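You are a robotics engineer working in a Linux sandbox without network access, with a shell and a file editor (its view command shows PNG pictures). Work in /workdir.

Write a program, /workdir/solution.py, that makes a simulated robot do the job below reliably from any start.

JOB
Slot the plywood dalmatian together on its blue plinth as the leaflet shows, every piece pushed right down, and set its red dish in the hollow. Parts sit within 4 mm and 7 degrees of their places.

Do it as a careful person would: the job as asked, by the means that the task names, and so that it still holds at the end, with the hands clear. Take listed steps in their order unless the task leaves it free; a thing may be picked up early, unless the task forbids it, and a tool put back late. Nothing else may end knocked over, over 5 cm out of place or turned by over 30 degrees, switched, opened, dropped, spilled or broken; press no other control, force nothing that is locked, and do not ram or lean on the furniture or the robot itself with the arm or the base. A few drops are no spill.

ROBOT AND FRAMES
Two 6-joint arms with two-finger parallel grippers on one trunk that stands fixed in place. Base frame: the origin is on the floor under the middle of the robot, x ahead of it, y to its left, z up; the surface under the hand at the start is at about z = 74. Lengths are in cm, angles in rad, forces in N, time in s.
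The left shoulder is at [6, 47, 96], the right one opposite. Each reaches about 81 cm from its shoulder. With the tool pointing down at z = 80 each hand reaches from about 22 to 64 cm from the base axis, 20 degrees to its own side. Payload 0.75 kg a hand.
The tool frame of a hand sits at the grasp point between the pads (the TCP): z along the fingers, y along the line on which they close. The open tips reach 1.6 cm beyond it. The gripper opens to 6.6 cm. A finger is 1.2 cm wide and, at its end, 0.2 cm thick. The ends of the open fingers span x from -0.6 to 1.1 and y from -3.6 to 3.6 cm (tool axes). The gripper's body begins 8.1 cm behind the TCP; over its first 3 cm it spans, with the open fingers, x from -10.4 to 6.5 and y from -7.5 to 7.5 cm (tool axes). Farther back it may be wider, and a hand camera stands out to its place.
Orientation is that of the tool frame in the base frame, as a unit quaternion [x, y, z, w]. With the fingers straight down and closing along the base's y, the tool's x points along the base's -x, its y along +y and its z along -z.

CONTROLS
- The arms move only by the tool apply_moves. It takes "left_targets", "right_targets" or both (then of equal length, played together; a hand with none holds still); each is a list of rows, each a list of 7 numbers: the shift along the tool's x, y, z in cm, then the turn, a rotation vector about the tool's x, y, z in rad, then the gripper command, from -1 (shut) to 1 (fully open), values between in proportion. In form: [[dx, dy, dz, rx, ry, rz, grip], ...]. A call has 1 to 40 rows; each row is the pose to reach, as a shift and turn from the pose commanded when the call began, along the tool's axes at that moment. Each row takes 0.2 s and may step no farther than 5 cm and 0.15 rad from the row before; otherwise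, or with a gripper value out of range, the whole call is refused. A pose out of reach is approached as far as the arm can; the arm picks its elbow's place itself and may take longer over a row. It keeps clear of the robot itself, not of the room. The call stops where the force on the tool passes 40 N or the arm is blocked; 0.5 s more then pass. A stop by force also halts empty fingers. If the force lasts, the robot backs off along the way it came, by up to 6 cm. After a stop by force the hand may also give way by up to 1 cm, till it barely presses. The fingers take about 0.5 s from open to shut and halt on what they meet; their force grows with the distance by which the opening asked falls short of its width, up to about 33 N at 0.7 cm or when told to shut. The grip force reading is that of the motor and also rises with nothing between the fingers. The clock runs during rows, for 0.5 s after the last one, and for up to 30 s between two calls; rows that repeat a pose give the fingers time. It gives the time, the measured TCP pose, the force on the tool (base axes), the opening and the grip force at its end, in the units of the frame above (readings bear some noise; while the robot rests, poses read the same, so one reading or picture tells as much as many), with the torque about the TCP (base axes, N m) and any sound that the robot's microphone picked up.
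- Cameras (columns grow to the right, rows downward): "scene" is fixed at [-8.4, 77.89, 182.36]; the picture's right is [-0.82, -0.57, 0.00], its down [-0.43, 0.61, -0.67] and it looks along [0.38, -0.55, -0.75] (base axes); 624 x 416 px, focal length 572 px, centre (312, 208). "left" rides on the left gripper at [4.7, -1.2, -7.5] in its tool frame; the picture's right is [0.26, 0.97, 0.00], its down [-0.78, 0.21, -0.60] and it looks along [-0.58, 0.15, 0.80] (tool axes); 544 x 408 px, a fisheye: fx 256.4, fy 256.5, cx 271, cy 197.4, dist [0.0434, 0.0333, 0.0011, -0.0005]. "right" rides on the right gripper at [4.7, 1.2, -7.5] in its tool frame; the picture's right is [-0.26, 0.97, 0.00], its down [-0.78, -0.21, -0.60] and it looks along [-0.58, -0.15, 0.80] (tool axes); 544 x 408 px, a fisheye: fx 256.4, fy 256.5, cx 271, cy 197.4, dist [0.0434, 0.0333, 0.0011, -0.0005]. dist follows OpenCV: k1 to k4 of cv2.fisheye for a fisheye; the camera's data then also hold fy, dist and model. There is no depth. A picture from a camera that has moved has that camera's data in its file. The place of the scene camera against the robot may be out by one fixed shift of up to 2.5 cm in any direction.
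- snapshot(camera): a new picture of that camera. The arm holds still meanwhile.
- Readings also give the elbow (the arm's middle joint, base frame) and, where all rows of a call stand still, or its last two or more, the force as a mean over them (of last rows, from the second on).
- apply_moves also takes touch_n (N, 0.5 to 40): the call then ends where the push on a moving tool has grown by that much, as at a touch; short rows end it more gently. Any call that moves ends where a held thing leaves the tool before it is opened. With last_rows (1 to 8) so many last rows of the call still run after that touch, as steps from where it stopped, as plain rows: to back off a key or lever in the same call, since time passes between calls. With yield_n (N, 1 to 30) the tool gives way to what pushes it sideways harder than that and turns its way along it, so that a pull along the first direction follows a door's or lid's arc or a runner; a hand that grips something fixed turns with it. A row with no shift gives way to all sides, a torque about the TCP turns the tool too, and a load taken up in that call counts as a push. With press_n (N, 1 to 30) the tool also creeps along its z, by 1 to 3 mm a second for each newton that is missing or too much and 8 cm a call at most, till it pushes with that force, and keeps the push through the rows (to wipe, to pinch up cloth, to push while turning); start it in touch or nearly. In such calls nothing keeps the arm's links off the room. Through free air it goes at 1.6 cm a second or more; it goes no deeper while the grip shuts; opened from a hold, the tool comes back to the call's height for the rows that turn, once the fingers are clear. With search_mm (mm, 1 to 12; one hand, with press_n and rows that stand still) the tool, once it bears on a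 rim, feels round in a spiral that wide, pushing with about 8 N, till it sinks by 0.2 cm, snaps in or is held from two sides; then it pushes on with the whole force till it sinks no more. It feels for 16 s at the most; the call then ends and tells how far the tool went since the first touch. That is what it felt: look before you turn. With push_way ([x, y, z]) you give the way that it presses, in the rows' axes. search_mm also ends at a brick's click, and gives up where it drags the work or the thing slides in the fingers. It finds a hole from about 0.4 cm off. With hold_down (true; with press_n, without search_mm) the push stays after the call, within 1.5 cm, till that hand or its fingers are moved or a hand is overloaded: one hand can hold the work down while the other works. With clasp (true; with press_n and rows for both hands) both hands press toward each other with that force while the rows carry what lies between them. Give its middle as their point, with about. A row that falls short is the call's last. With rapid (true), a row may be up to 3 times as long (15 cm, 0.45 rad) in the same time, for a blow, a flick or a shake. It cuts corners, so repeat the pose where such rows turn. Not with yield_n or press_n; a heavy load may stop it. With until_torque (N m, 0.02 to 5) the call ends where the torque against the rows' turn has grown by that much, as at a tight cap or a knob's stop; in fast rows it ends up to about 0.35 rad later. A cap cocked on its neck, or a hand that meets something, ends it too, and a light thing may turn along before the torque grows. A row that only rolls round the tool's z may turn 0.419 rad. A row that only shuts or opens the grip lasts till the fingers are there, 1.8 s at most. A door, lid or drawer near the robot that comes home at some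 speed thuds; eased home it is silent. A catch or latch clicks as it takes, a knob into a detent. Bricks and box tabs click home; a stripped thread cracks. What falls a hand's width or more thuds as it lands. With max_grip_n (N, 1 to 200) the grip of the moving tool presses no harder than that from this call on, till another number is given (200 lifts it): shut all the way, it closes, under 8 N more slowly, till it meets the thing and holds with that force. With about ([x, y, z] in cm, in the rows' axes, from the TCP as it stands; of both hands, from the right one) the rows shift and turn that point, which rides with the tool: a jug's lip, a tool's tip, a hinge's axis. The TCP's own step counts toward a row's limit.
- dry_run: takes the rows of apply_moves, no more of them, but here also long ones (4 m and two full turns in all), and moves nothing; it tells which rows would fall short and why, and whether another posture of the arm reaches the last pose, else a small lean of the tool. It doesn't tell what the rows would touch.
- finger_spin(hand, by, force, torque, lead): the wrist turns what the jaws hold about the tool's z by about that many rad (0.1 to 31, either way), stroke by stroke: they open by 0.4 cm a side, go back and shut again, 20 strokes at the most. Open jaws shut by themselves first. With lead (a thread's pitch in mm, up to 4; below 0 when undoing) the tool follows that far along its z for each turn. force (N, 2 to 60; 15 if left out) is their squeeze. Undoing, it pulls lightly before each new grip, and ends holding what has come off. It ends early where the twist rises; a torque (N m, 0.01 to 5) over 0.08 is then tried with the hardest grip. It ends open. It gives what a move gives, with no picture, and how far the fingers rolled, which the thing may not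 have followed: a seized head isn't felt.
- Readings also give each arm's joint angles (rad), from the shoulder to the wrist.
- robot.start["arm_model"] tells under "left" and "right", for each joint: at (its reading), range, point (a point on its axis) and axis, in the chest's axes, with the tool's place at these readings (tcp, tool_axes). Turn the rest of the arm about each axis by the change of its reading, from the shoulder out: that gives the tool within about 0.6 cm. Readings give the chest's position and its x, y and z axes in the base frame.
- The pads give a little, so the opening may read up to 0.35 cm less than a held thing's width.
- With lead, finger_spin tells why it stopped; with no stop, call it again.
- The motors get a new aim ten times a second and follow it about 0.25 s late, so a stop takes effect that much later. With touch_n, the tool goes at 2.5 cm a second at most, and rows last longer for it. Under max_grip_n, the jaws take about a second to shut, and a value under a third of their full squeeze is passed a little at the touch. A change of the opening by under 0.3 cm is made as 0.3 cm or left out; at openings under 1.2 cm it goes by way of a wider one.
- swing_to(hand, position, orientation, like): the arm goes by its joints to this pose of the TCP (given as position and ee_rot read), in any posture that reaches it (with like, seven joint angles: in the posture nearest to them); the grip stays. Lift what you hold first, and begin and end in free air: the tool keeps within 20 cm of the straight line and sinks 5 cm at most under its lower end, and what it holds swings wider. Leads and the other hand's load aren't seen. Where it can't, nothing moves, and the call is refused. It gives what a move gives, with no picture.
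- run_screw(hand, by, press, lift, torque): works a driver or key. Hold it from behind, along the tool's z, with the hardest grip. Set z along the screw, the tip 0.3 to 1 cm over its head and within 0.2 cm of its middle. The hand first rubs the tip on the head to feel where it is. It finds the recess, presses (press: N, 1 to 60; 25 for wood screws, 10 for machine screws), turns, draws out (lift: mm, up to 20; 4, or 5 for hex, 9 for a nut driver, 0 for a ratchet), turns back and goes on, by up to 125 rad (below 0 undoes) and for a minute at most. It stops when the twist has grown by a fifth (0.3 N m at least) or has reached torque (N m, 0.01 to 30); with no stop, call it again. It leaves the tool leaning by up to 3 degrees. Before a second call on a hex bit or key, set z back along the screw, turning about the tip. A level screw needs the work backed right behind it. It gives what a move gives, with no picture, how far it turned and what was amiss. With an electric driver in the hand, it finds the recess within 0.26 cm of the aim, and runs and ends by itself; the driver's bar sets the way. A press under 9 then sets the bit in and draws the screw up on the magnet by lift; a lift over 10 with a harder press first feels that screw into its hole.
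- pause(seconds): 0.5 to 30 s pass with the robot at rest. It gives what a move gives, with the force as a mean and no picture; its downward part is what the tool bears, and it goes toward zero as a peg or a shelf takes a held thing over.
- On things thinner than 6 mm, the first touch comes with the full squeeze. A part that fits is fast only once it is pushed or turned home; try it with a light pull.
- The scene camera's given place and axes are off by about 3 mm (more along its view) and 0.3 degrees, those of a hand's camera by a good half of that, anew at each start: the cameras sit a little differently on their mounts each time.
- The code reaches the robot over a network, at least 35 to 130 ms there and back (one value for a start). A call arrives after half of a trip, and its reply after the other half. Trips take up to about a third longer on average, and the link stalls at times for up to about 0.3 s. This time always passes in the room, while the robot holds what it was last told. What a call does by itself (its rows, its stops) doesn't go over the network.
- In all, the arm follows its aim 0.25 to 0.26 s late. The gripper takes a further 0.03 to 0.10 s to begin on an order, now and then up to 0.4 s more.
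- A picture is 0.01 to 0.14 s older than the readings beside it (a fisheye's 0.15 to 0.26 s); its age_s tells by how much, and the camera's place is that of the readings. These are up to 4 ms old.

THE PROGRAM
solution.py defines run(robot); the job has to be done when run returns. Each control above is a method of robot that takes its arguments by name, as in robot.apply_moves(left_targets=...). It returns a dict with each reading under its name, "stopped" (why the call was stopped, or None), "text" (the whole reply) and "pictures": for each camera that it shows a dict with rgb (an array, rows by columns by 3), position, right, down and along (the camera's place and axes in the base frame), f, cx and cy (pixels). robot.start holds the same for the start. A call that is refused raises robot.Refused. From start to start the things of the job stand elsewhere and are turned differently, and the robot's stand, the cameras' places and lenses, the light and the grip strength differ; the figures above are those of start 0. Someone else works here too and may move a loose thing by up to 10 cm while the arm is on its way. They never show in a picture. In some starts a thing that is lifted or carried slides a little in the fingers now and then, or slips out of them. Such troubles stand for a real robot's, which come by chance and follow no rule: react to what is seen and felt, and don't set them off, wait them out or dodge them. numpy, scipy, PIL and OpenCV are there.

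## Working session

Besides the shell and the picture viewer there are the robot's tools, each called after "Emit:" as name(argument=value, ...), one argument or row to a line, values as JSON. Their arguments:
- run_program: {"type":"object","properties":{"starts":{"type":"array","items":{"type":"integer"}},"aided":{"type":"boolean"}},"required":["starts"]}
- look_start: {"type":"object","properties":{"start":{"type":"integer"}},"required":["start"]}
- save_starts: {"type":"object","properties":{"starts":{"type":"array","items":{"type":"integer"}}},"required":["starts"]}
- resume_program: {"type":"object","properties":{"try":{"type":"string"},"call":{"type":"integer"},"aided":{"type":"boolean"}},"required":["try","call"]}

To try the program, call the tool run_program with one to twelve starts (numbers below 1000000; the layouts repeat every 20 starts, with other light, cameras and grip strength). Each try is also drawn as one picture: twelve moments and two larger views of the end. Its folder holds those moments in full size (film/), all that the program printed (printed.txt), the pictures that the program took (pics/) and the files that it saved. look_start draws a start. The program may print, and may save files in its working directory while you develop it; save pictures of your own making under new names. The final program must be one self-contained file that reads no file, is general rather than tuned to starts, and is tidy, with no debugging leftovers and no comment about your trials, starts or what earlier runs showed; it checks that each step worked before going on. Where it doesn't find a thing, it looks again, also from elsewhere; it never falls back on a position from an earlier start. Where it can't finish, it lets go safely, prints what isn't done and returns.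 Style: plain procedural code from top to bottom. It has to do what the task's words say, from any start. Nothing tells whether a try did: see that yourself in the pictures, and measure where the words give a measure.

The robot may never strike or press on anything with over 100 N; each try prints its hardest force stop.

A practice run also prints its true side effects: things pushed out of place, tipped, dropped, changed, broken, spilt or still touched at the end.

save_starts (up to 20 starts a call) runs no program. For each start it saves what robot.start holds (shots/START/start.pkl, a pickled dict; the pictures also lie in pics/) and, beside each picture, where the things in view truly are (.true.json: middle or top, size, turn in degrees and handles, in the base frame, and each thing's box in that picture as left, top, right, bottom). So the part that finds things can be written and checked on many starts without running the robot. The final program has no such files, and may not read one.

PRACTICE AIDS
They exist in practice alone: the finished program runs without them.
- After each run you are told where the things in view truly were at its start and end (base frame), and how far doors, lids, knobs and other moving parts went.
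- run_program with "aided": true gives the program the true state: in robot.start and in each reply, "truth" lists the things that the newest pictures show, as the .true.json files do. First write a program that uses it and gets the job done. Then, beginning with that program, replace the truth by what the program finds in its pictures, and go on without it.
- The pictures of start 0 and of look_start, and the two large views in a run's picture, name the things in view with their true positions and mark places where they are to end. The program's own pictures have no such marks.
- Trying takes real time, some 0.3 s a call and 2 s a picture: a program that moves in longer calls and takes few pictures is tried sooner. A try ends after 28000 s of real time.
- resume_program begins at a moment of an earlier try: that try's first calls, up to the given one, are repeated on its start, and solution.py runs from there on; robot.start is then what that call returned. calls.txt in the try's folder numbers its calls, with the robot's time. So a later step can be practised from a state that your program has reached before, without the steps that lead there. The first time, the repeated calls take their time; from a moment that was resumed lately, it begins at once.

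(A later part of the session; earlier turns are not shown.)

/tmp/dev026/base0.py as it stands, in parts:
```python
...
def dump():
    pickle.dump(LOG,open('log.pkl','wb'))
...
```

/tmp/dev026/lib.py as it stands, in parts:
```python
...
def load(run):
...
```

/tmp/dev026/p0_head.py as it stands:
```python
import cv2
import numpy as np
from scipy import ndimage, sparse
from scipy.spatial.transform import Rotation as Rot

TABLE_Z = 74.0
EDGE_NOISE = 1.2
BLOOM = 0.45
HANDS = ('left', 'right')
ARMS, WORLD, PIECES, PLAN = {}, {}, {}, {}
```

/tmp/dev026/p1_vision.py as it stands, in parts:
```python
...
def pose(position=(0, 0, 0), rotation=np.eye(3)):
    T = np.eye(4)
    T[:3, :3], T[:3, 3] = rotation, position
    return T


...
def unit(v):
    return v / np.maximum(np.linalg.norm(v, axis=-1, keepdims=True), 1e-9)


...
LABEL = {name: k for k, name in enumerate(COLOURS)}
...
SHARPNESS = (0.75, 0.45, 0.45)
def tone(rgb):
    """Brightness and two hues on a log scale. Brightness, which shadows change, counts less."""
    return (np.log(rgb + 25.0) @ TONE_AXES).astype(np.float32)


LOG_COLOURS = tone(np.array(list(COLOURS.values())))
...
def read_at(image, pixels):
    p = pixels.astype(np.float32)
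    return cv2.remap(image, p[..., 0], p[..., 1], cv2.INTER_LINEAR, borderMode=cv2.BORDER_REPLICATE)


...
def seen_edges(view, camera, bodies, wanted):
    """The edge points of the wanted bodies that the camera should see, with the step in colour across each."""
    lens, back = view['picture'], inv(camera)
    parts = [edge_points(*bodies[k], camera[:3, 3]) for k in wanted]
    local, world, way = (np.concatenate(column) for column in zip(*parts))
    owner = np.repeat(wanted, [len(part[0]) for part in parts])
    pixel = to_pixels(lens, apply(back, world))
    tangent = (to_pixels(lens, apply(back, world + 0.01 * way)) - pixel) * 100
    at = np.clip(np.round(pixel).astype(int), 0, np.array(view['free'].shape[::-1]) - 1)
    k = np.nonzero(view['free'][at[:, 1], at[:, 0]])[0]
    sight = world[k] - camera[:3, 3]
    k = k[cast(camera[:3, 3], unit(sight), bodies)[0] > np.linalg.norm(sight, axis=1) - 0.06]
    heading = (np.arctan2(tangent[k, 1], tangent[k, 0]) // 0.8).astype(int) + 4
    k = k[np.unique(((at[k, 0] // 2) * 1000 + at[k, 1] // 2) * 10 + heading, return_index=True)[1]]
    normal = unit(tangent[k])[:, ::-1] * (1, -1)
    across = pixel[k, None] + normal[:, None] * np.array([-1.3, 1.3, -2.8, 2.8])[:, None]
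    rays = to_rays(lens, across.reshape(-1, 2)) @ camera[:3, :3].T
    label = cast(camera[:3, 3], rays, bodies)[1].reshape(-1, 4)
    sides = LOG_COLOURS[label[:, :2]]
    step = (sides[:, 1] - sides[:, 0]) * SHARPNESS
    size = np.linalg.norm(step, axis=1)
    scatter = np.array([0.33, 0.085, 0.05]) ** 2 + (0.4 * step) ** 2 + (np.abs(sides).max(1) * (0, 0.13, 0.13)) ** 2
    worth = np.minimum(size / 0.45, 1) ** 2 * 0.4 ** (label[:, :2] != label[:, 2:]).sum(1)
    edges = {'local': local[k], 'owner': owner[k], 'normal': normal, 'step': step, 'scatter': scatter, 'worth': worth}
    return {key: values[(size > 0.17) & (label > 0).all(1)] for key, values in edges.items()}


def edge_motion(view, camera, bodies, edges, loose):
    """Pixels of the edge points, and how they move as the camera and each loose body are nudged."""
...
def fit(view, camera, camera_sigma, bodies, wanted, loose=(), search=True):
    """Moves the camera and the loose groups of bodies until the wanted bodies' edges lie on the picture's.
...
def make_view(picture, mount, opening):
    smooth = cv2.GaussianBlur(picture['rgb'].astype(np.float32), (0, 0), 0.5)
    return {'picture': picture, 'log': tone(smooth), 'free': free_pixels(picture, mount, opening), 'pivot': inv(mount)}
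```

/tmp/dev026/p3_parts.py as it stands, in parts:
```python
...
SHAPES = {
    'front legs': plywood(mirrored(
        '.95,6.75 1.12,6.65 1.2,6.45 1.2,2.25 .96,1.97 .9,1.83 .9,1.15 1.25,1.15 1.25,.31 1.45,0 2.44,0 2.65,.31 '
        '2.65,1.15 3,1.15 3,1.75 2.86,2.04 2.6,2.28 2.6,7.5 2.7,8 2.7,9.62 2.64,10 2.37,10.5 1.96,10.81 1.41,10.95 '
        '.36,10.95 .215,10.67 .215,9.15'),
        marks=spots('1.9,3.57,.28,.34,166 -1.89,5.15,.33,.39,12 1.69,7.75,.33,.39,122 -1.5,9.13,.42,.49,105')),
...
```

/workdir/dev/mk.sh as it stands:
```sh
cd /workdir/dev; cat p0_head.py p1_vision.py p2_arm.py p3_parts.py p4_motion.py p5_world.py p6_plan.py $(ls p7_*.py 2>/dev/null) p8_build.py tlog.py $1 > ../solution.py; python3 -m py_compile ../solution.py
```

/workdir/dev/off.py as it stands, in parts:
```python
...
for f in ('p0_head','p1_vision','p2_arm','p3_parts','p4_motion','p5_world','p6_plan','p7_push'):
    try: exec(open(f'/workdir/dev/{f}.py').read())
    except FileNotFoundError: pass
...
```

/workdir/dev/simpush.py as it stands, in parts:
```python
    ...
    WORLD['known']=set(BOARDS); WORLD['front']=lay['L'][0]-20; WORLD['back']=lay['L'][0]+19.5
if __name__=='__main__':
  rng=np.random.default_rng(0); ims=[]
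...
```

```bash
cd /workdir; cat > /tmp/prof.py <<'E'
import pickle,sys,glob,numpy as np
from multiprocessing import Pool
src=''.join(open(f'/workdir/dev/{f}').read() for f in ['p0_head.py','p1_vision.py','p2_arm.py','p3_parts.py'])
src=src.replace("'scatter': scatter, 'worth': worth}","'scatter': scatter, 'worth': worth, 'label': label}")
exec(src)
B=pickle.load(open('/tmp/bench.pkl','rb'))
def prof(view,cam,bodies,wanted):
    e=seen_edges(view,cam,bodies,wanted)
    if len(e['owner'])<12: return None
    pixel=edge_motion(view,cam,bodies,e,[])[0]
    s=np.arange(-4,4.1,0.5); n=e['normal']; line=pixel[:,None]+n[:,None]*s[:,None]; side=n[:,None,::-1]*(0.8,-0.8)
    sm=cv2.GaussianBlur(view['picture']['rgb'].astype(np.float32),(0,0),0.5)
    rgb=(read_at(sm,line+side)+read_at(sm,line-side))/2
    return dict(rgb=rgb.astype(np.float32),label=e['label'],worth=e['worth'],owner=e['owner'],normal=n,pixel=pixel)
def one(k):
    it=B[k]; f=it['f']; WORLD.update(front=it['ends'][0],back=it['ends'][1])
    view=make_view(it['pic'],f['mount'],f['opening']); b=[(SHAPES[n],T) for n,T in f['bodies']]
    r=fit(view,f['out'],f['sigma'],b,f['wanted'],f['loose'],False)
    rng=np.random.default_rng(k); d=unit(rng.standard_normal(3)*(1,1,0.3))*1.3
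    return dict(run=it['run'],i=f['i'],share=r['hits'].sum()/max(r['count'].sum(),1),names=[n for n,_ in f['bodies']],true=prof(view,r['camera'],r['bodies'],f['wanted']),false=prof(view,pose(d)@r['camera'],r['bodies'],f['wanted']))
if __name__=='__main__':
    pickle.dump(Pool(2).map(one,range(len(B))),open('/tmp/prof.pkl','wb'))
E
time OMP_NUM_THREADS=1 python3 /tmp/prof.py; cat > /tmp/pa.py <<'E'
import pickle,numpy as np
src=''.join(open(f'/workdir/dev/{f}').read() for f in ['p0_head.py','p1_vision.py'])
exec(src)
P=[p for p in pickle.load(open('/tmp/prof.pkl','rb')) if p['true']]
np.set_printoptions(precision=2,suppress=True,linewidth=200)
for run in sorted({p['run'] for p in P}):
    out=[]
    for a,b in (('cut','wood'),('cut','white'),('mat','blue'),('spot','white')):
        C=[];W=[];O=[]
        for p in P:
            if p['run']!=run: continue
            t=p['true']; l=t['label']; T=tone(t['rgb'])
            for sgn,(x,y) in ((1,(a,b)),(-1,(b,a))):
                m=(l[:,0]==LABEL[x])&(l[:,1]==LABEL[y])&(l[:,2]==LABEL[x])&(l[:,3]==LABEL[y])
                ch=sgn*(T[m,4:]-T[m,:-4]); k=np.linalg.norm(ch,axis=2)[:,3:-3].argmax(1)+3
                C.append(ch[np.arange(m.sum()),k]); O.append((k-6)*0.5*sgn)
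        C=np.concatenate(C); O=np.concatenate(O)
        out.append(f"{np.median(C,0)} o{np.mean(O):+.2f}" if len(C)>10 else '-')
    print(run.ljust(13),' '.join(out))
for a,b in (('cut','wood'),('cut','white'),('mat','blue'),('spot','white')): print(a,b,(LOG_COLOURS[LABEL[b]]-LOG_COLOURS[LABEL[a]])*SHARPNESS)
E
python3 /tmp/pa.py
```

```text
023_start0    [ 0.41  0.01 -0.05] o-0.20 [ 0.42 -0.16 -0.01] o-0.26 [ 0.37 -0.17  0.1 ] o-0.09 [ 1.    0.03 -0.01] o-0.47
023_start1    [ 0.68 -0.04 -0.02] o-0.24 [ 0.34 -0.2  -0.01] o-0.18 [ 0.41 -0.17  0.11] o-0.14 [ 0.95 -0.02 -0.  ] o-0.55
023_start10   [ 0.56 -0.02 -0.02] o-0.10 [ 0.23 -0.18 -0.01] o-0.15 [ 0.48 -0.18  0.11] o-0.18 [ 0.87 -0.   -0.  ] o-0.46
023_start12   [ 0.73 -0.06 -0.01] o-0.44 [ 0.62 -0.17 -0.01] o-0.63 [ 0.3  -0.19  0.1 ] o-0.08 [ 0.82 -0.04 -0.  ] o-0.78
023_start2    [ 0.84 -0.1  -0.02] o-0.20 [ 0.4  -0.22 -0.02] o-0.19 [ 0.38 -0.19  0.1 ] o-0.11 [ 1.04  0.   -0.01] o-0.36
023_start3    [ 0.64 -0.03 -0.03] o-0.03 [ 0.24 -0.19 -0.01] o-0.17 [ 0.39 -0.19  0.11] o-0.07 [ 0.82  0.03 -0.  ] o-0.41
023_start4    [ 0.72 -0.04 -0.02] o-0.13 [ 0.3  -0.18 -0.01] o-0.18 [ 0.39 -0.18  0.11] o-0.10 [ 0.84  0.03 -0.  ] o-0.41
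023_start5    [ 0.46 -0.01 -0.02] o-0.36 [ 0.34 -0.18 -0.02] o-0.26 [ 0.39 -0.19  0.1 ] o-0.20 [ 0.72  0.02 -0.  ] o-0.46
023_start6    [ 0.8  -0.11 -0.02] o-0.10 [ 0.55 -0.24 -0.01] o-0.32 [ 0.45 -0.2   0.11] o-0.14 [ 1.02 -0.02 -0.  ] o-0.48
023_start7    [ 0.56 -0.03 -0.02] o+0.04 [ 0.37 -0.16 -0.01] o-0.32 [ 0.43 -0.17  0.11] o-0.12 [ 0.81  0.01 -0.  ] o-0.62
023_start8    [ 0.81 -0.09 -0.02] o-0.20 [ 0.35 -0.22 -0.01] o-0.14 [ 0.45 -0.18  0.11] o-0.17 [ 0.99  0.01 -0.  ] o-0.30
023_start9    [ 0.6  -0.06 -0.03] o-0.08 [ 0.51 -0.23 -0.01] o-0.19 [ 0.47 -0.19  0.12] o-0.00 [ 1.12  0.   -0.  ] o-0.30
026_start11   [ 0.7  -0.02 -0.03] o-0.34 [ 0.28 -0.19 -0.01] o-0.24 [ 0.32 -0.18  0.11] o-0.10 [ 0.81  0.03 -0.01] o-0.52
026_start12   [ 0.61 -0.07 -0.02] o-0.20 [ 0.49 -0.21 -0.01] o-0.33 [ 0.37 -0.18  0.1 ] o-0.10 [ 0.92 -0.05 -0.01] o-0.58
026_start13   [ 0.52  0.01 -0.03] o-0.38 [ 0.33 -0.17 -0.02] o-0.28 [ 0.4  -0.18  0.09] o-0.12 [ 0.75  0.01 -0.01] o-0.70
026_start14   [ 0.68 -0.05 -0.02] o-0.18 [ 0.34 -0.2  -0.01] o-0.20 [ 0.38 -0.19  0.11] o-0.14 [ 0.94 -0.01 -0.  ] o-0.50
026_start15   [ 0.54  0.   -0.03] o-0.10 [ 0.34 -0.18 -0.01] o-0.23 [ 0.47 -0.19  0.11] o-0.13 [ 0.87  0.   -0.  ] o-0.48
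026_start16   [ 0.61 -0.02 -0.03] o-0.25 [ 0.44 -0.17 -0.01] o-0.34 [ 0.35 -0.18  0.1 ] o-0.13 [ 0.87  0.03 -0.01] o-0.66
026_start17   [ 0.62 -0.04 -0.03] o-0.19 [ 0.36 -0.22 -0.01] o-0.20 [ 0.42 -0.18  0.11] o-0.06 [ 0.91  0.02 -0.01] o-0.40
026_start18   [ 0.41  0.   -0.01] o-0.08 [ 0.21 -0.2  -0.01] o-0.12 [ 0.46 -0.18  0.11] o-0.28 [ 0.93 -0.   -0.01] o-0.44
026_start19   [ 0.49  0.03 -0.03] o+0.02 [ 0.36 -0.16 -0.02] o-0.20 [ 0.46 -0.17  0.1 ] o+0.07 [ 0.94  0.03 -0.01] o-0.45
026_start20   [ 0.68 -0.08 -0.02] o-0.02 [ 0.55 -0.26 -0.01] o-0.22 [ 0.45 -0.19  0.12] o-0.06 [ 1.13 -0.04 -0.  ] o-0.34
026_start29   [ 0.77 -0.08 -0.02] o-0.21 [ 0.29 -0.19 -0.01] o-0.20 [ 0.4  -0.16  0.1 ] o-0.20 [0.98 0.02 0.  ] o-0.41
026_start5    [ 0.49  0.02 -0.02] o+0.00 [ 0.33 -0.18 -0.01] o-0.28 [ 0.41 -0.18  0.09] o-0.10 [ 0.85  0.01 -0.01] o-0.63
028_start100  [ 0.61 -0.02 -0.03] o-0.27 [ 0.53 -0.22 -0.01] o-0.31 [ 0.53 -0.18  0.11] o-0.22 [ 0.93  0.02 -0.  ] o-0.42
028_start101  [ 0.76 -0.12 -0.03] o-0.15 [ 0.36 -0.22 -0.02] o-0.14 [ 0.39 -0.13  0.09] o-0.15 [ 1.09 -0.01 -0.  ] o-0.25
028_start102  [ 0.77 -0.06 -0.02] o-0.29 [ 0.52 -0.2  -0.02] o-0.25 [ 0.45 -0.16  0.1 ] o-0.14 [ 1.06  0.02 -0.01] o-0.39
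028_start103  [ 0.74 -0.08 -0.03] o+0.05 [ 0.6  -0.21 -0.02] o-0.18 [ 0.43 -0.16  0.11] o-0.09 [ 1.22  0.03 -0.01] o-0.26
028_start104  [ 0.75 -0.05 -0.02] o-0.27 [ 0.5  -0.19 -0.02] o-0.26 [ 0.42 -0.18  0.1 ] o-0.20 [ 0.99  0.02 -0.  ] o-0.43
028_start106  [ 0.78 -0.09 -0.02] o-0.09 [ 0.61 -0.23 -0.01] o-0.23 [ 0.46 -0.19  0.12] o-0.05 [ 1.16 -0.   -0.  ] o-0.31
028_start107  - - [ 0.34 -0.19  0.12] o-0.04 -
028_start108  [ 0.43 -0.01 -0.03] o-0.17 [ 0.35 -0.18 -0.01] o-0.27 [ 0.37 -0.17  0.1 ] o-0.06 [ 0.84  0.03 -0.01] o-0.52
028_start109  [ 0.66 -0.03 -0.03] o-0.31 [ 0.31 -0.19 -0.02] o-0.21 [ 0.36 -0.18  0.09] o-0.26 [ 0.83  0.01 -0.  ] o-0.58
028_start110  [ 0.6  -0.03 -0.02] o-0.53 [ 0.26 -0.16 -0.01] o-0.23 [ 0.36 -0.15  0.09] o-0.21 [ 0.72  0.02 -0.  ] o-0.66
028_start112  [ 0.6  -0.08 -0.02] o-0.18 [ 0.41 -0.2  -0.01] o-0.20 [ 0.42 -0.17  0.11] o-0.11 [ 0.9   0.   -0.01] o-0.42
028_start118  [ 0.69 -0.08 -0.04] o-0.29 [ 0.47 -0.17 -0.02] o-0.19 [ 0.68 -0.09  0.1 ] o-0.27 [ 1.    0.04 -0.01] o-0.32
cut wood [ 0.56  0.09 -0.05]
cut white [ 0.58 -0.16 -0.02]
mat blue [ 0.36 -0.23  0.13]
spot white [ 0.96  0.02 -0.01]
real	0m52.143s
user	1m32.789s
sys	0m1.056s
```

```bash
cd /workdir; wc -l dev/p*.py; cat dev/mk.sh; cat dev/p0_head.py dev/p1_vision.py
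```

```text
    11 dev/p0_head.py
   356 dev/p1_vision.py
    76 dev/p2_arm.py
   177 dev/p3_parts.py
   112 dev/p4_motion.py
   277 dev/p5_world.py
   246 dev/p6_plan.py
   215 dev/p7_push.py
   618 dev/p8_build.py
    17 dev/pushes.py
  2105 total
cd /workdir/dev; cat p0_head.py p1_vision.py p2_arm.py p3_parts.py p4_motion.py p5_world.py p6_plan.py $(ls p7_*.py 2>/dev/null) p8_build.py tlog.py $1 > ../solution.py; python3 -m py_compile ../solution.py
import cv2
import numpy as np
from scipy import ndimage, sparse
from scipy.spatial.transform import Rotation as Rot

TABLE_Z = 74.0
EDGE_NOISE = 1.2
BLOOM = 0.45
HANDS = ('left', 'right')
ARMS, WORLD, PIECES, PLAN = {}, {}, {}, {}

# ---------------------------------------------------------------- geometry

def turn(axis, degrees):
    return Rot.from_euler(axis, degrees, degrees=True).as_matrix()


def pose(position=(0, 0, 0), rotation=np.eye(3)):
    T = np.eye(4)
    T[:3, :3], T[:3, 3] = rotation, position
    return T


def inv(T):
    return pose(-T[:3, :3].T @ T[:3, 3], T[:3, :3].T)


def apply(T, points):
    return np.asarray(points, float) @ T[:3, :3].T + T[:3, 3]


def nudge(d):
    """The pose of a shift d[:3] and a rotation vector d[3:]."""
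    return pose(d[:3], Rot.from_rotvec(d[3:]).as_matrix())


def gap(A, B):
    """Shift and rotation vector from pose A to pose B, in A's axes."""
    D = inv(A) @ B
    return np.r_[D[:3, 3], Rot.from_matrix(D[:3, :3]).as_rotvec()]


def unit(v):
    return v / np.maximum(np.linalg.norm(v, axis=-1, keepdims=True), 1e-9)


def spread(cm, degrees):
    return np.r_[np.ones(3) * cm, np.radians(np.ones(3) * degrees)]


# ---------------------------------------------------------------- shapes

COLOURS = {
    'unknown': (90, 90, 90), 'mat': (68, 112, 95), 'blue': (90, 145, 215), 'blue side': (42, 85, 135),
    'blue slot': (30, 50, 85), 'hollow': (70, 115, 175), 'wood': (190, 145, 92), 'wood side': (125, 85, 45),
    'wood slot': (60, 42, 28), 'white': (145, 141, 134), 'cut': (88, 65, 50), 'spot': (38, 36, 36),
    'red': (130, 34, 30), 'stud': (150, 105, 35), 'black': (38, 34, 34), 'tan': (120, 92, 50),
    'dish rim': (175, 52, 48), 'dish': (110, 18, 16)}
LABEL = {name: k for k, name in enumerate(COLOURS)}
TONE_AXES = np.array([(1, 1, 1), (1, 0, -1), (1, -2, 1)]).T / np.sqrt([3, 2, 6]) * (0.75, 1.5, 1.5)
SHARPNESS = (0.75, 0.45, 0.45)


def tone(rgb):
    """Brightness and two hues on a log scale. Brightness, which shadows change, counts less."""
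    return (np.log(rgb + 25.0) @ TONE_AXES).astype(np.float32)


LOG_COLOURS = tone(np.array(list(COLOURS.values())))


def circle(u, v, radius, n=20):
    a = np.arange(n) * 2 * np.pi / n
    return np.c_[u + radius * np.cos(a), v + radius * np.sin(a)]


def rectangle(u, v, width, height):
    return np.array([(-1, -1), (1, -1), (1, 1), (-1, 1)]) * (width / 2, height / 2) + (u, v)


def along_outline(outline, step):
    """Points spaced along a closed outline, with its direction at each."""
    points, ways = [], []
    for a, b in zip(outline, np.roll(outline, -1, 0)):
        n = max(1, round(np.linalg.norm(b - a) / step))
        points += [a + (b - a) * (k + 0.5) / n for k in range(n)]
        ways += [unit(b - a)] * n
    return np.array(points), np.array(ways)


def make_shape(outline, thick, face, side, marks=(), step=0.15, faces=2):
    """A slab: an outline in (u, v), thick along w, with coloured marks. A symmetric one looks alike from behind."""
    outline = np.array(outline, float)
    low, high = outline.min(0), outline.max(0)
    flip = -1 if np.allclose(np.sort(outline[:, 0]), np.sort(-outline[:, 0])) else 1
    cell = 0.02
    chart = np.zeros(np.ceil((high - low)[::-1] / cell).astype(int) + 2, np.uint8)
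    points, ways = [], []
    for line, label, pitch in [(outline, face, step)] + [(m, name, min(step, 0.2)) for m, name in marks]:
        inside = chart > 0
        cv2.fillPoly(chart, [np.round((line - low) / cell * 8).astype(np.int32)], LABEL[label], shift=3)
        if line is not outline:
            chart[~inside] = 0
        p, t = along_outline(line, pitch)
        for w, sense in [(thick / 2, 1), (-thick / 2, flip)][:faces]:
            points.append(np.c_[p * (sense, 1), np.full(len(p), w)])
            ways.append(np.c_[t * (sense, 1), np.zeros(len(p))])
    return {'outline': outline, 'low': np.r_[low, -thick / 2], 'high': np.r_[high, thick / 2], 'cell': cell,
            'chart': chart, 'flip': flip, 'side': LABEL[side], 'points': np.concatenate(points),
            'ways': np.concatenate(ways)}


def cast(origin, rays, bodies):
    """Distance, colour label and body number of what each ray meets first."""
    far = np.minimum((TABLE_Z - origin[2]) / np.minimum(rays[:, 2], -1e-6), 500)
    x = origin[0] + far * rays[:, 0]
    label = LABEL['mat'] * ((far < 500) & (x > WORLD['front'] + 0.7) & (x < WORLD['back']))
    owner = np.full(len(rays), -1)
    slabs = [(number, slab, T @ pose((0, 0, w))) for number, (shape, T) in enumerate(bodies)
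             for slab, w in [(shape, 0)] + shape.get('feet', [])]
    for number, shape, T in slabs:
        o, d = apply(inv(T), origin), rays @ T[:3, :3]
        d = np.where(np.abs(d) < 1e-9, 1e-9, d)
        a, b = (shape['low'] - o) / d, (shape['high'] - o) / d
        first, last = np.minimum(a, b), np.maximum(a, b)
        k = np.nonzero((first.max(1) < last.min(1)) & (last.min(1) > 0) & (first.max(1) < far))[0]
        if not len(k):
            continue
        d, t0, t1 = d[k], first[k, 2], last[k, 2]
        on_face = (o[:2] + t0[:, None] * d[:, :2]) * (shape['flip'] if o[2] < 0 else 1, 1)
        cell = np.round((on_face - shape['low'][:2]) / shape['cell'])
        within = (cell >= 0).all(1) & (cell < shape['chart'].shape[::-1]).all(1) & (t0 > 0)
        cell = np.where(within[:, None], cell, 0).astype(int)
        met = np.where(within, shape['chart'][cell[:, 1], cell[:, 0]], 0)
        t = np.where(met > 0, t0, np.inf)
        m = np.nonzero(met == 0)[0]
        if len(m):
            start = shape['outline'] - o[:2]
            edge = np.roll(start, -1, 0) - start
            cross = d[m, :1] * edge[:, 1] - d[m, 1:2] * edge[:, 0] + 1e-12
            s = (start[:, 0] * edge[:, 1] - start[:, 1] * edge[:, 0]) / cross
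            f = (start[:, 0] * d[m, 1:2] - start[:, 1] * d[m, :1]) / cross
            good = (f >= 0) & (f <= 1) & (s > np.maximum(t0[m, None], 0)) & (s < t1[m, None])
            t[m], met[m] = np.where(good, s, np.inf).min(1), shape['side']
        nearer = t < far[k]
        k = k[nearer]
        far[k], label[k], owner[k] = t[nearer], met[nearer], number
    return far, label, owner


# ---------------------------------------------------------------- cameras

def fisheye(lens, angle):
    """How far from the picture's centre, in focal lengths, a ray at this angle lands."""
    return angle * np.polyval(np.r_[lens['dist'][::-1], 1], np.minimum(angle * angle, 2.5))


def to_pixels(lens, X):
    """Pixels of points given in the camera's axes."""
    r = np.maximum(np.hypot(X[..., 0], X[..., 1]), 1e-9)
    t = np.arctan2(r, X[..., 2])
    scale = fisheye(lens, t) / r
    return np.stack([lens['cx'] + lens['f'] * scale * X[..., 0], lens['cy'] + lens['fy'] * scale * X[..., 1]], -1)


def to_rays(lens, pixels):
    """Unit rays in the camera's axes through these pixels."""
    q = (pixels - (lens['cx'], lens['cy'])) / (lens['f'], lens['fy'])
    r = np.maximum(np.linalg.norm(q, axis=-1), 1e-9)
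    angles = np.linspace(0, 1.5, 600)
    t = np.interp(r, fisheye(lens, angles), angles)
    return np.concatenate([q * (np.sin(t) / r)[..., None], np.cos(t)[..., None]], -1)


def camera_pose(picture):
    axes = np.array([picture['right'], picture['down'], picture['along']], float).T
    return pose(picture['position'], Rot.from_matrix(axes).as_matrix())


FINGER_HULLS = [
    np.array([(0.85, 0, 1.7), (0.85, 0.2, 1.7), (0.05, 0, 1.7), (0.05, 0.2, 1.7), (2.1, 0.2, -3.5), (2.1, 2.0, -3.5),
              (-2.7, 0.4, -5.5), (-2.7, 2.5, -5.5)]),
    np.array([(x, y, z) for x, z in [(2.6, -5.7), (2.75, -4.7), (2.2, -3.75), (1.2, -3.4), (-2.7, -5.5), (-2.7, -8)]
              for y in (0.2, 2.7)] + [(1.6, 0.2, -8), (1.6, 3.6, -8)])]


def free_pixels(picture, mount, opening):
    """Where the picture shows the room: not its rim, nor the hand's own fingers."""
    v, u = np.indices(picture['rgb'].shape[:2])
    free = (np.hypot(u - picture['cx'], v - picture['cy']) < 288) & (v > 3) & (v < 376) & (u > 3) & (u < u.max() - 3)
    fingers = np.zeros(free.shape, np.uint8)
    for side in (-1, 1):
        for hull in FINGER_HULLS:
            P = apply(inv(mount), hull * (1, side, 1) + (0, side * opening / 2, 0))
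            P = ((P[:, None] + P[None]) / 2).reshape(-1, 3)
            cv2.fillConvexPoly(fingers, cv2.convexHull(to_pixels(picture, P).astype(np.int32)), 1)
    return free & (cv2.dilate(fingers, np.ones((11, 11), np.uint8)) == 0)


# ---------------------------------------------------------------- fitting shapes to a picture

def read_at(image, pixels):
    p = pixels.astype(np.float32)
    return cv2.remap(image, p[..., 0], p[..., 1], cv2.INTER_LINEAR, borderMode=cv2.BORDER_REPLICATE)


def edge_points(shape, T, eye):
    """A body's edge points, in its own axes and in the room, and their directions. Some depend on the eye's place."""
    u, v = (shape['outline'] - apply(inv(T), eye)[:2]).T
    facing = u * np.roll(v, -1) > v * np.roll(u, -1)
    across = [(*corner, w * shape['high'][2]) for corner in shape['outline'][facing != np.roll(facing, 1)]
              for w in (-0.6, -0.2, 0.2, 0.6)]
    points = np.r_[shape['points'], np.reshape(across, (-1, 3))]
    return points, apply(T, points), np.r_[shape['ways'], np.tile((0, 0, 1), (len(across), 1))] @ T[:3, :3].T


def seen_edges(view, camera, bodies, wanted):
    """The edge points of the wanted bodies that the camera should see, with the step in colour across each."""
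    lens, back = view['picture'], inv(camera)
    parts = [edge_points(*bodies[k], camera[:3, 3]) for k in wanted]
    local, world, way = (np.concatenate(column) for column in zip(*parts))
    owner = np.repeat(wanted, [len(part[0]) for part in parts])
    pixel = to_pixels(lens, apply(back, world))
    tangent = (to_pixels(lens, apply(back, world + 0.01 * way)) - pixel) * 100
    at = np.clip(np.round(pixel).astype(int), 0, np.array(view['free'].shape[::-1]) - 1)
    k = np.nonzero(view['free'][at[:, 1], at[:, 0]])[0]
    sight = world[k] - camera[:3, 3]
    k = k[cast(camera[:3, 3], unit(sight), bodies)[0] > np.linalg.norm(sight, axis=1) - 0.06]
    heading = (np.arctan2(tangent[k, 1], tangent[k, 0]) // 0.8).astype(int) + 4
    k = k[np.unique(((at[k, 0] // 2) * 1000 + at[k, 1] // 2) * 10 + heading, return_index=True)[1]]
    normal = unit(tangent[k])[:, ::-1] * (1, -1)
    across = pixel[k, None] + normal[:, None] * np.array([-1.3, 1.3, -2.8, 2.8])[:, None]
    rays = to_rays(lens, across.reshape(-1, 2)) @ camera[:3, :3].T
    label = cast(camera[:3, 3], rays, bodies)[1].reshape(-1, 4)
    sides = LOG_COLOURS[label[:, :2]]
    step = (sides[:, 1] - sides[:, 0]) * SHARPNESS
    size = np.linalg.norm(step, axis=1)
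    scatter = np.array([0.33, 0.085, 0.05]) ** 2 + (0.4 * step) ** 2 + (np.abs(sides).max(1) * (0, 0.13, 0.13)) ** 2
    worth = np.minimum(size / 0.45, 1) ** 2 * 0.4 ** (label[:, :2] != label[:, 2:]).sum(1)
    edges = {'local': local[k], 'owner': owner[k], 'normal': normal, 'step': step, 'scatter': scatter, 'worth': worth}
    return {key: values[(size > 0.17) & (label > 0).all(1)] for key, values in edges.items()}


def edge_motion(view, camera, bodies, edges, loose):
    """Pixels of the edge points, and how they move as the camera and each loose body are nudged."""
    X = np.zeros((len(edges['owner']), 3))
    J = np.zeros((len(X), 3, 6 + 6 * len(loose)))
    for k in np.unique(edges['owner']):
        m = edges['owner'] == k
        X[m] = apply(inv(camera) @ bodies[k][1], edges['local'][m])
    for column, (frame, members) in enumerate([(view['pivot'], None)] + loose):
        m = np.ones(len(X), bool) if members is None else np.isin(edges['owner'], members)
        F = frame if members is None else inv(camera) @ frame
        block = np.zeros((m.sum(), 3, 6))
        block[:, :, :3] = F[:3, :3]
        block[:, :, 3:] = np.cross(F[:3, :3].T[None], (X[m] - F[:3, 3])[:, None]).transpose(0, 2, 1)
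        J[m, :, 6 * column:6 * column + 6] = -block if members is None else block
    pixel = to_pixels(view['picture'], X)
    D = np.stack([(to_pixels(view['picture'], X + 1e-3 * e) - pixel) * 1e3 for e in np.eye(3)], -1)
    return pixel, D @ J


def muted(step):
    """A step in colour with its brightness capped, as a face in the light may be far brighter than usual."""
    return np.concatenate([0.8 * np.tanh(step[..., :1] / 0.8), step[..., 1:]], -1)


def match_edges(view, pixel, edges, reach):
    """How far along its normal each edge point finds its edge in the picture, and how clear that edge is."""
    s = np.arange(-np.ceil(reach) - 2, np.ceil(reach) + 2.1, 0.5)
    normal = edges['normal']
    line = pixel[:, None] + normal[:, None] * s[:, None]
    side = normal[:, None, ::-1] * (0.8, -0.8)
    profile = (read_at(view['log'], line + side) + read_at(view['log'], line - side)) / 2
    change = profile[:, 4:] - profile[:, :-4]
    s = s[2:-2]
    unlike = ((muted(change) - muted(edges['step'][:, None])) ** 2 / edges['scatter'][:, None]).sum(2)
    size = np.linalg.norm(change, axis=2)
    clear = np.clip(size / 0.12 - 0.4, 0, 1) * np.minimum(3 * np.exp(-unlike / 2), 1)
    clear *= read_at(view['free'].astype(np.float32), line[:, 2:-2]) > 0.5
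    peak = (size[:, 1:-1] >= size[:, :-2]) & (size[:, 1:-1] > size[:, 2:])
    score = peak * (clear * np.tanh(size / 0.3) * np.exp(-0.5 * (s / (0.8 * reach)) ** 2))[:, 1:-1]
    k, n = score.argmax(1) + 1, np.arange(len(pixel))
    a, b, c = size[n, k - 1], size[n, k], size[n, k + 1]
    shift = s[k] + 0.25 * np.clip((a - c) / np.minimum(a - 2 * b + c, -1e-6), -1, 1)
    shift += BLOOM * change[n, k, 0] * np.abs(change[n, k, 0])
    return shift, clear[n, k] * (score.max(1) > 0)


def coarse_search(view, pixel, motion, edges, sigma):
    """The nudge within about sigma that lays the edge points best on edges of the picture."""
    rng = np.random.default_rng(0)
    k = rng.permutation(len(pixel))[:350]
    pixel, motion = pixel[k], motion[k]
    template = (edges['normal'][k, :, None] * unit(edges['step'][k])[:, None]).reshape(-1, 6).astype(np.float32)
    size = np.linalg.norm(edges['step'][k], axis=1)
    mean, root = np.zeros(len(sigma)), np.diag(sigma)
    rows, columns = view['free'].shape
    for _ in range(9):
        wobble = np.sqrt(np.mean(np.sum((motion @ root) ** 2, axis=(1, 2))))
        if wobble < 1.2:
            break
        blur = float(np.clip(wobble / 5, 1.0, 5.0))
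        soft = cv2.GaussianBlur(view['log'], (0, 0), blur)
        slope = np.concatenate([np.gradient(soft, axis=1), np.gradient(soft, axis=0)], 2) * (2.5 * blur + 1)
        slope *= view['free'][..., None]
        tries = mean + rng.standard_normal((1200, len(sigma))) @ root.T
        at = np.round(pixel + np.einsum('nij,kj->kni', motion, tries)).astype(int)
        found = slope[np.clip(at[..., 1], 0, rows - 1), np.clip(at[..., 0], 0, columns - 1)]
        score = np.tanh(np.einsum('knc,nc->kn', found, template) / (1.1 * size)).mean(1)
        score -= 0.002 * ((tries / sigma) ** 2).sum(1)
        best = tries[np.argsort(-score)[:30]]
        mean = best[:10].mean(0)
        root = np.linalg.cholesky(0.8 * np.cov(best.T) + 0.15 * root @ root.T)
    return mean


def fit(view, camera, camera_sigma, bodies, wanted, loose=(), search=True):
    """Moves the camera and the loose groups of bodies until the wanted bodies' edges lie on the picture's.

    bodies: (shape, pose) pairs. loose: (frame, body numbers, sigma) for each group that may be off as one.
    Gives the camera, the bodies, each body's count of edge points and of those found, and the remaining doubt.
    """
    sigma = np.concatenate([camera_sigma] + [group[2] for group in loose]) + 1e-6
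    x = np.zeros(len(sigma))

    def placed():
        moved, frames = list(bodies), []
        for n, (frame, members, _) in reversed(list(enumerate(loose))):
            shift = frame @ nudge(x[6 * n + 6:6 * n + 12]) @ inv(frame)
            frames = [(shift @ f if set(m) <= set(members) else f, m) for f, m in frames]
            frames.insert(0, (shift @ frame, members))
            for k in members:
                moved[k] = (moved[k][0], shift @ moved[k][1])
        return camera @ view['pivot'] @ nudge(x[:6]) @ inv(view['pivot']), moved, frames

    result = {'camera': camera, 'bodies': list(bodies), 'doubt': np.diag(sigma ** 2), 'hits': np.zeros(len(bodies)),
              'count': np.zeros(len(bodies))}
    for stage, reach in enumerate([0] * search + [6, 4, 3, 2.5, 2, 2, 1.5, 1.5]):
        now, moved, frames = placed()
        if stage in (0, 1, 3, 6):
            edges = seen_edges(view, now, moved, wanted)
        if len(edges['owner']) < 12:
            return result
        pixel, motion = edge_motion(view, now, moved, edges, frames)
        if reach == 0:
            x += coarse_search(view, pixel, motion, edges, sigma)
            continue
        shift, clear = match_edges(view, pixel, edges, reach)
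        A = np.einsum('ni,nij->nj', edges['normal'], motion)
        step = np.zeros(len(x))
        for _ in range(4):
            weight = clear / (1 + ((shift - A @ step) / (0.25 * reach)) ** 2) ** 2 / EDGE_NOISE ** 2
            H = A.T @ (A * weight[:, None]) + np.diag(sigma ** -2)
            step = np.linalg.solve(H, A.T @ (weight * shift) - x / sigma ** 2)
        x += step
    now, moved, _ = placed()
    hit = (clear > 0.3) & (np.abs(shift - A @ step) < 1.1)
    count = np.bincount(edges['owner'], edges['worth'], len(bodies))
    result.update(pixel=pixel, hit=hit)  # DEBUG
    return dict(result, camera=now, bodies=moved, count=count, doubt=np.linalg.inv(H),
                hits=np.bincount(edges['owner'], hit * edges['worth'], len(bodies)))


def make_view(picture, mount, opening):
    smooth = cv2.GaussianBlur(picture['rgb'].astype(np.float32), (0, 0), 0.5)
    return {'picture': picture, 'log': tone(smooth), 'free': free_pixels(picture, mount, opening), 'pivot': inv(mount)}
```

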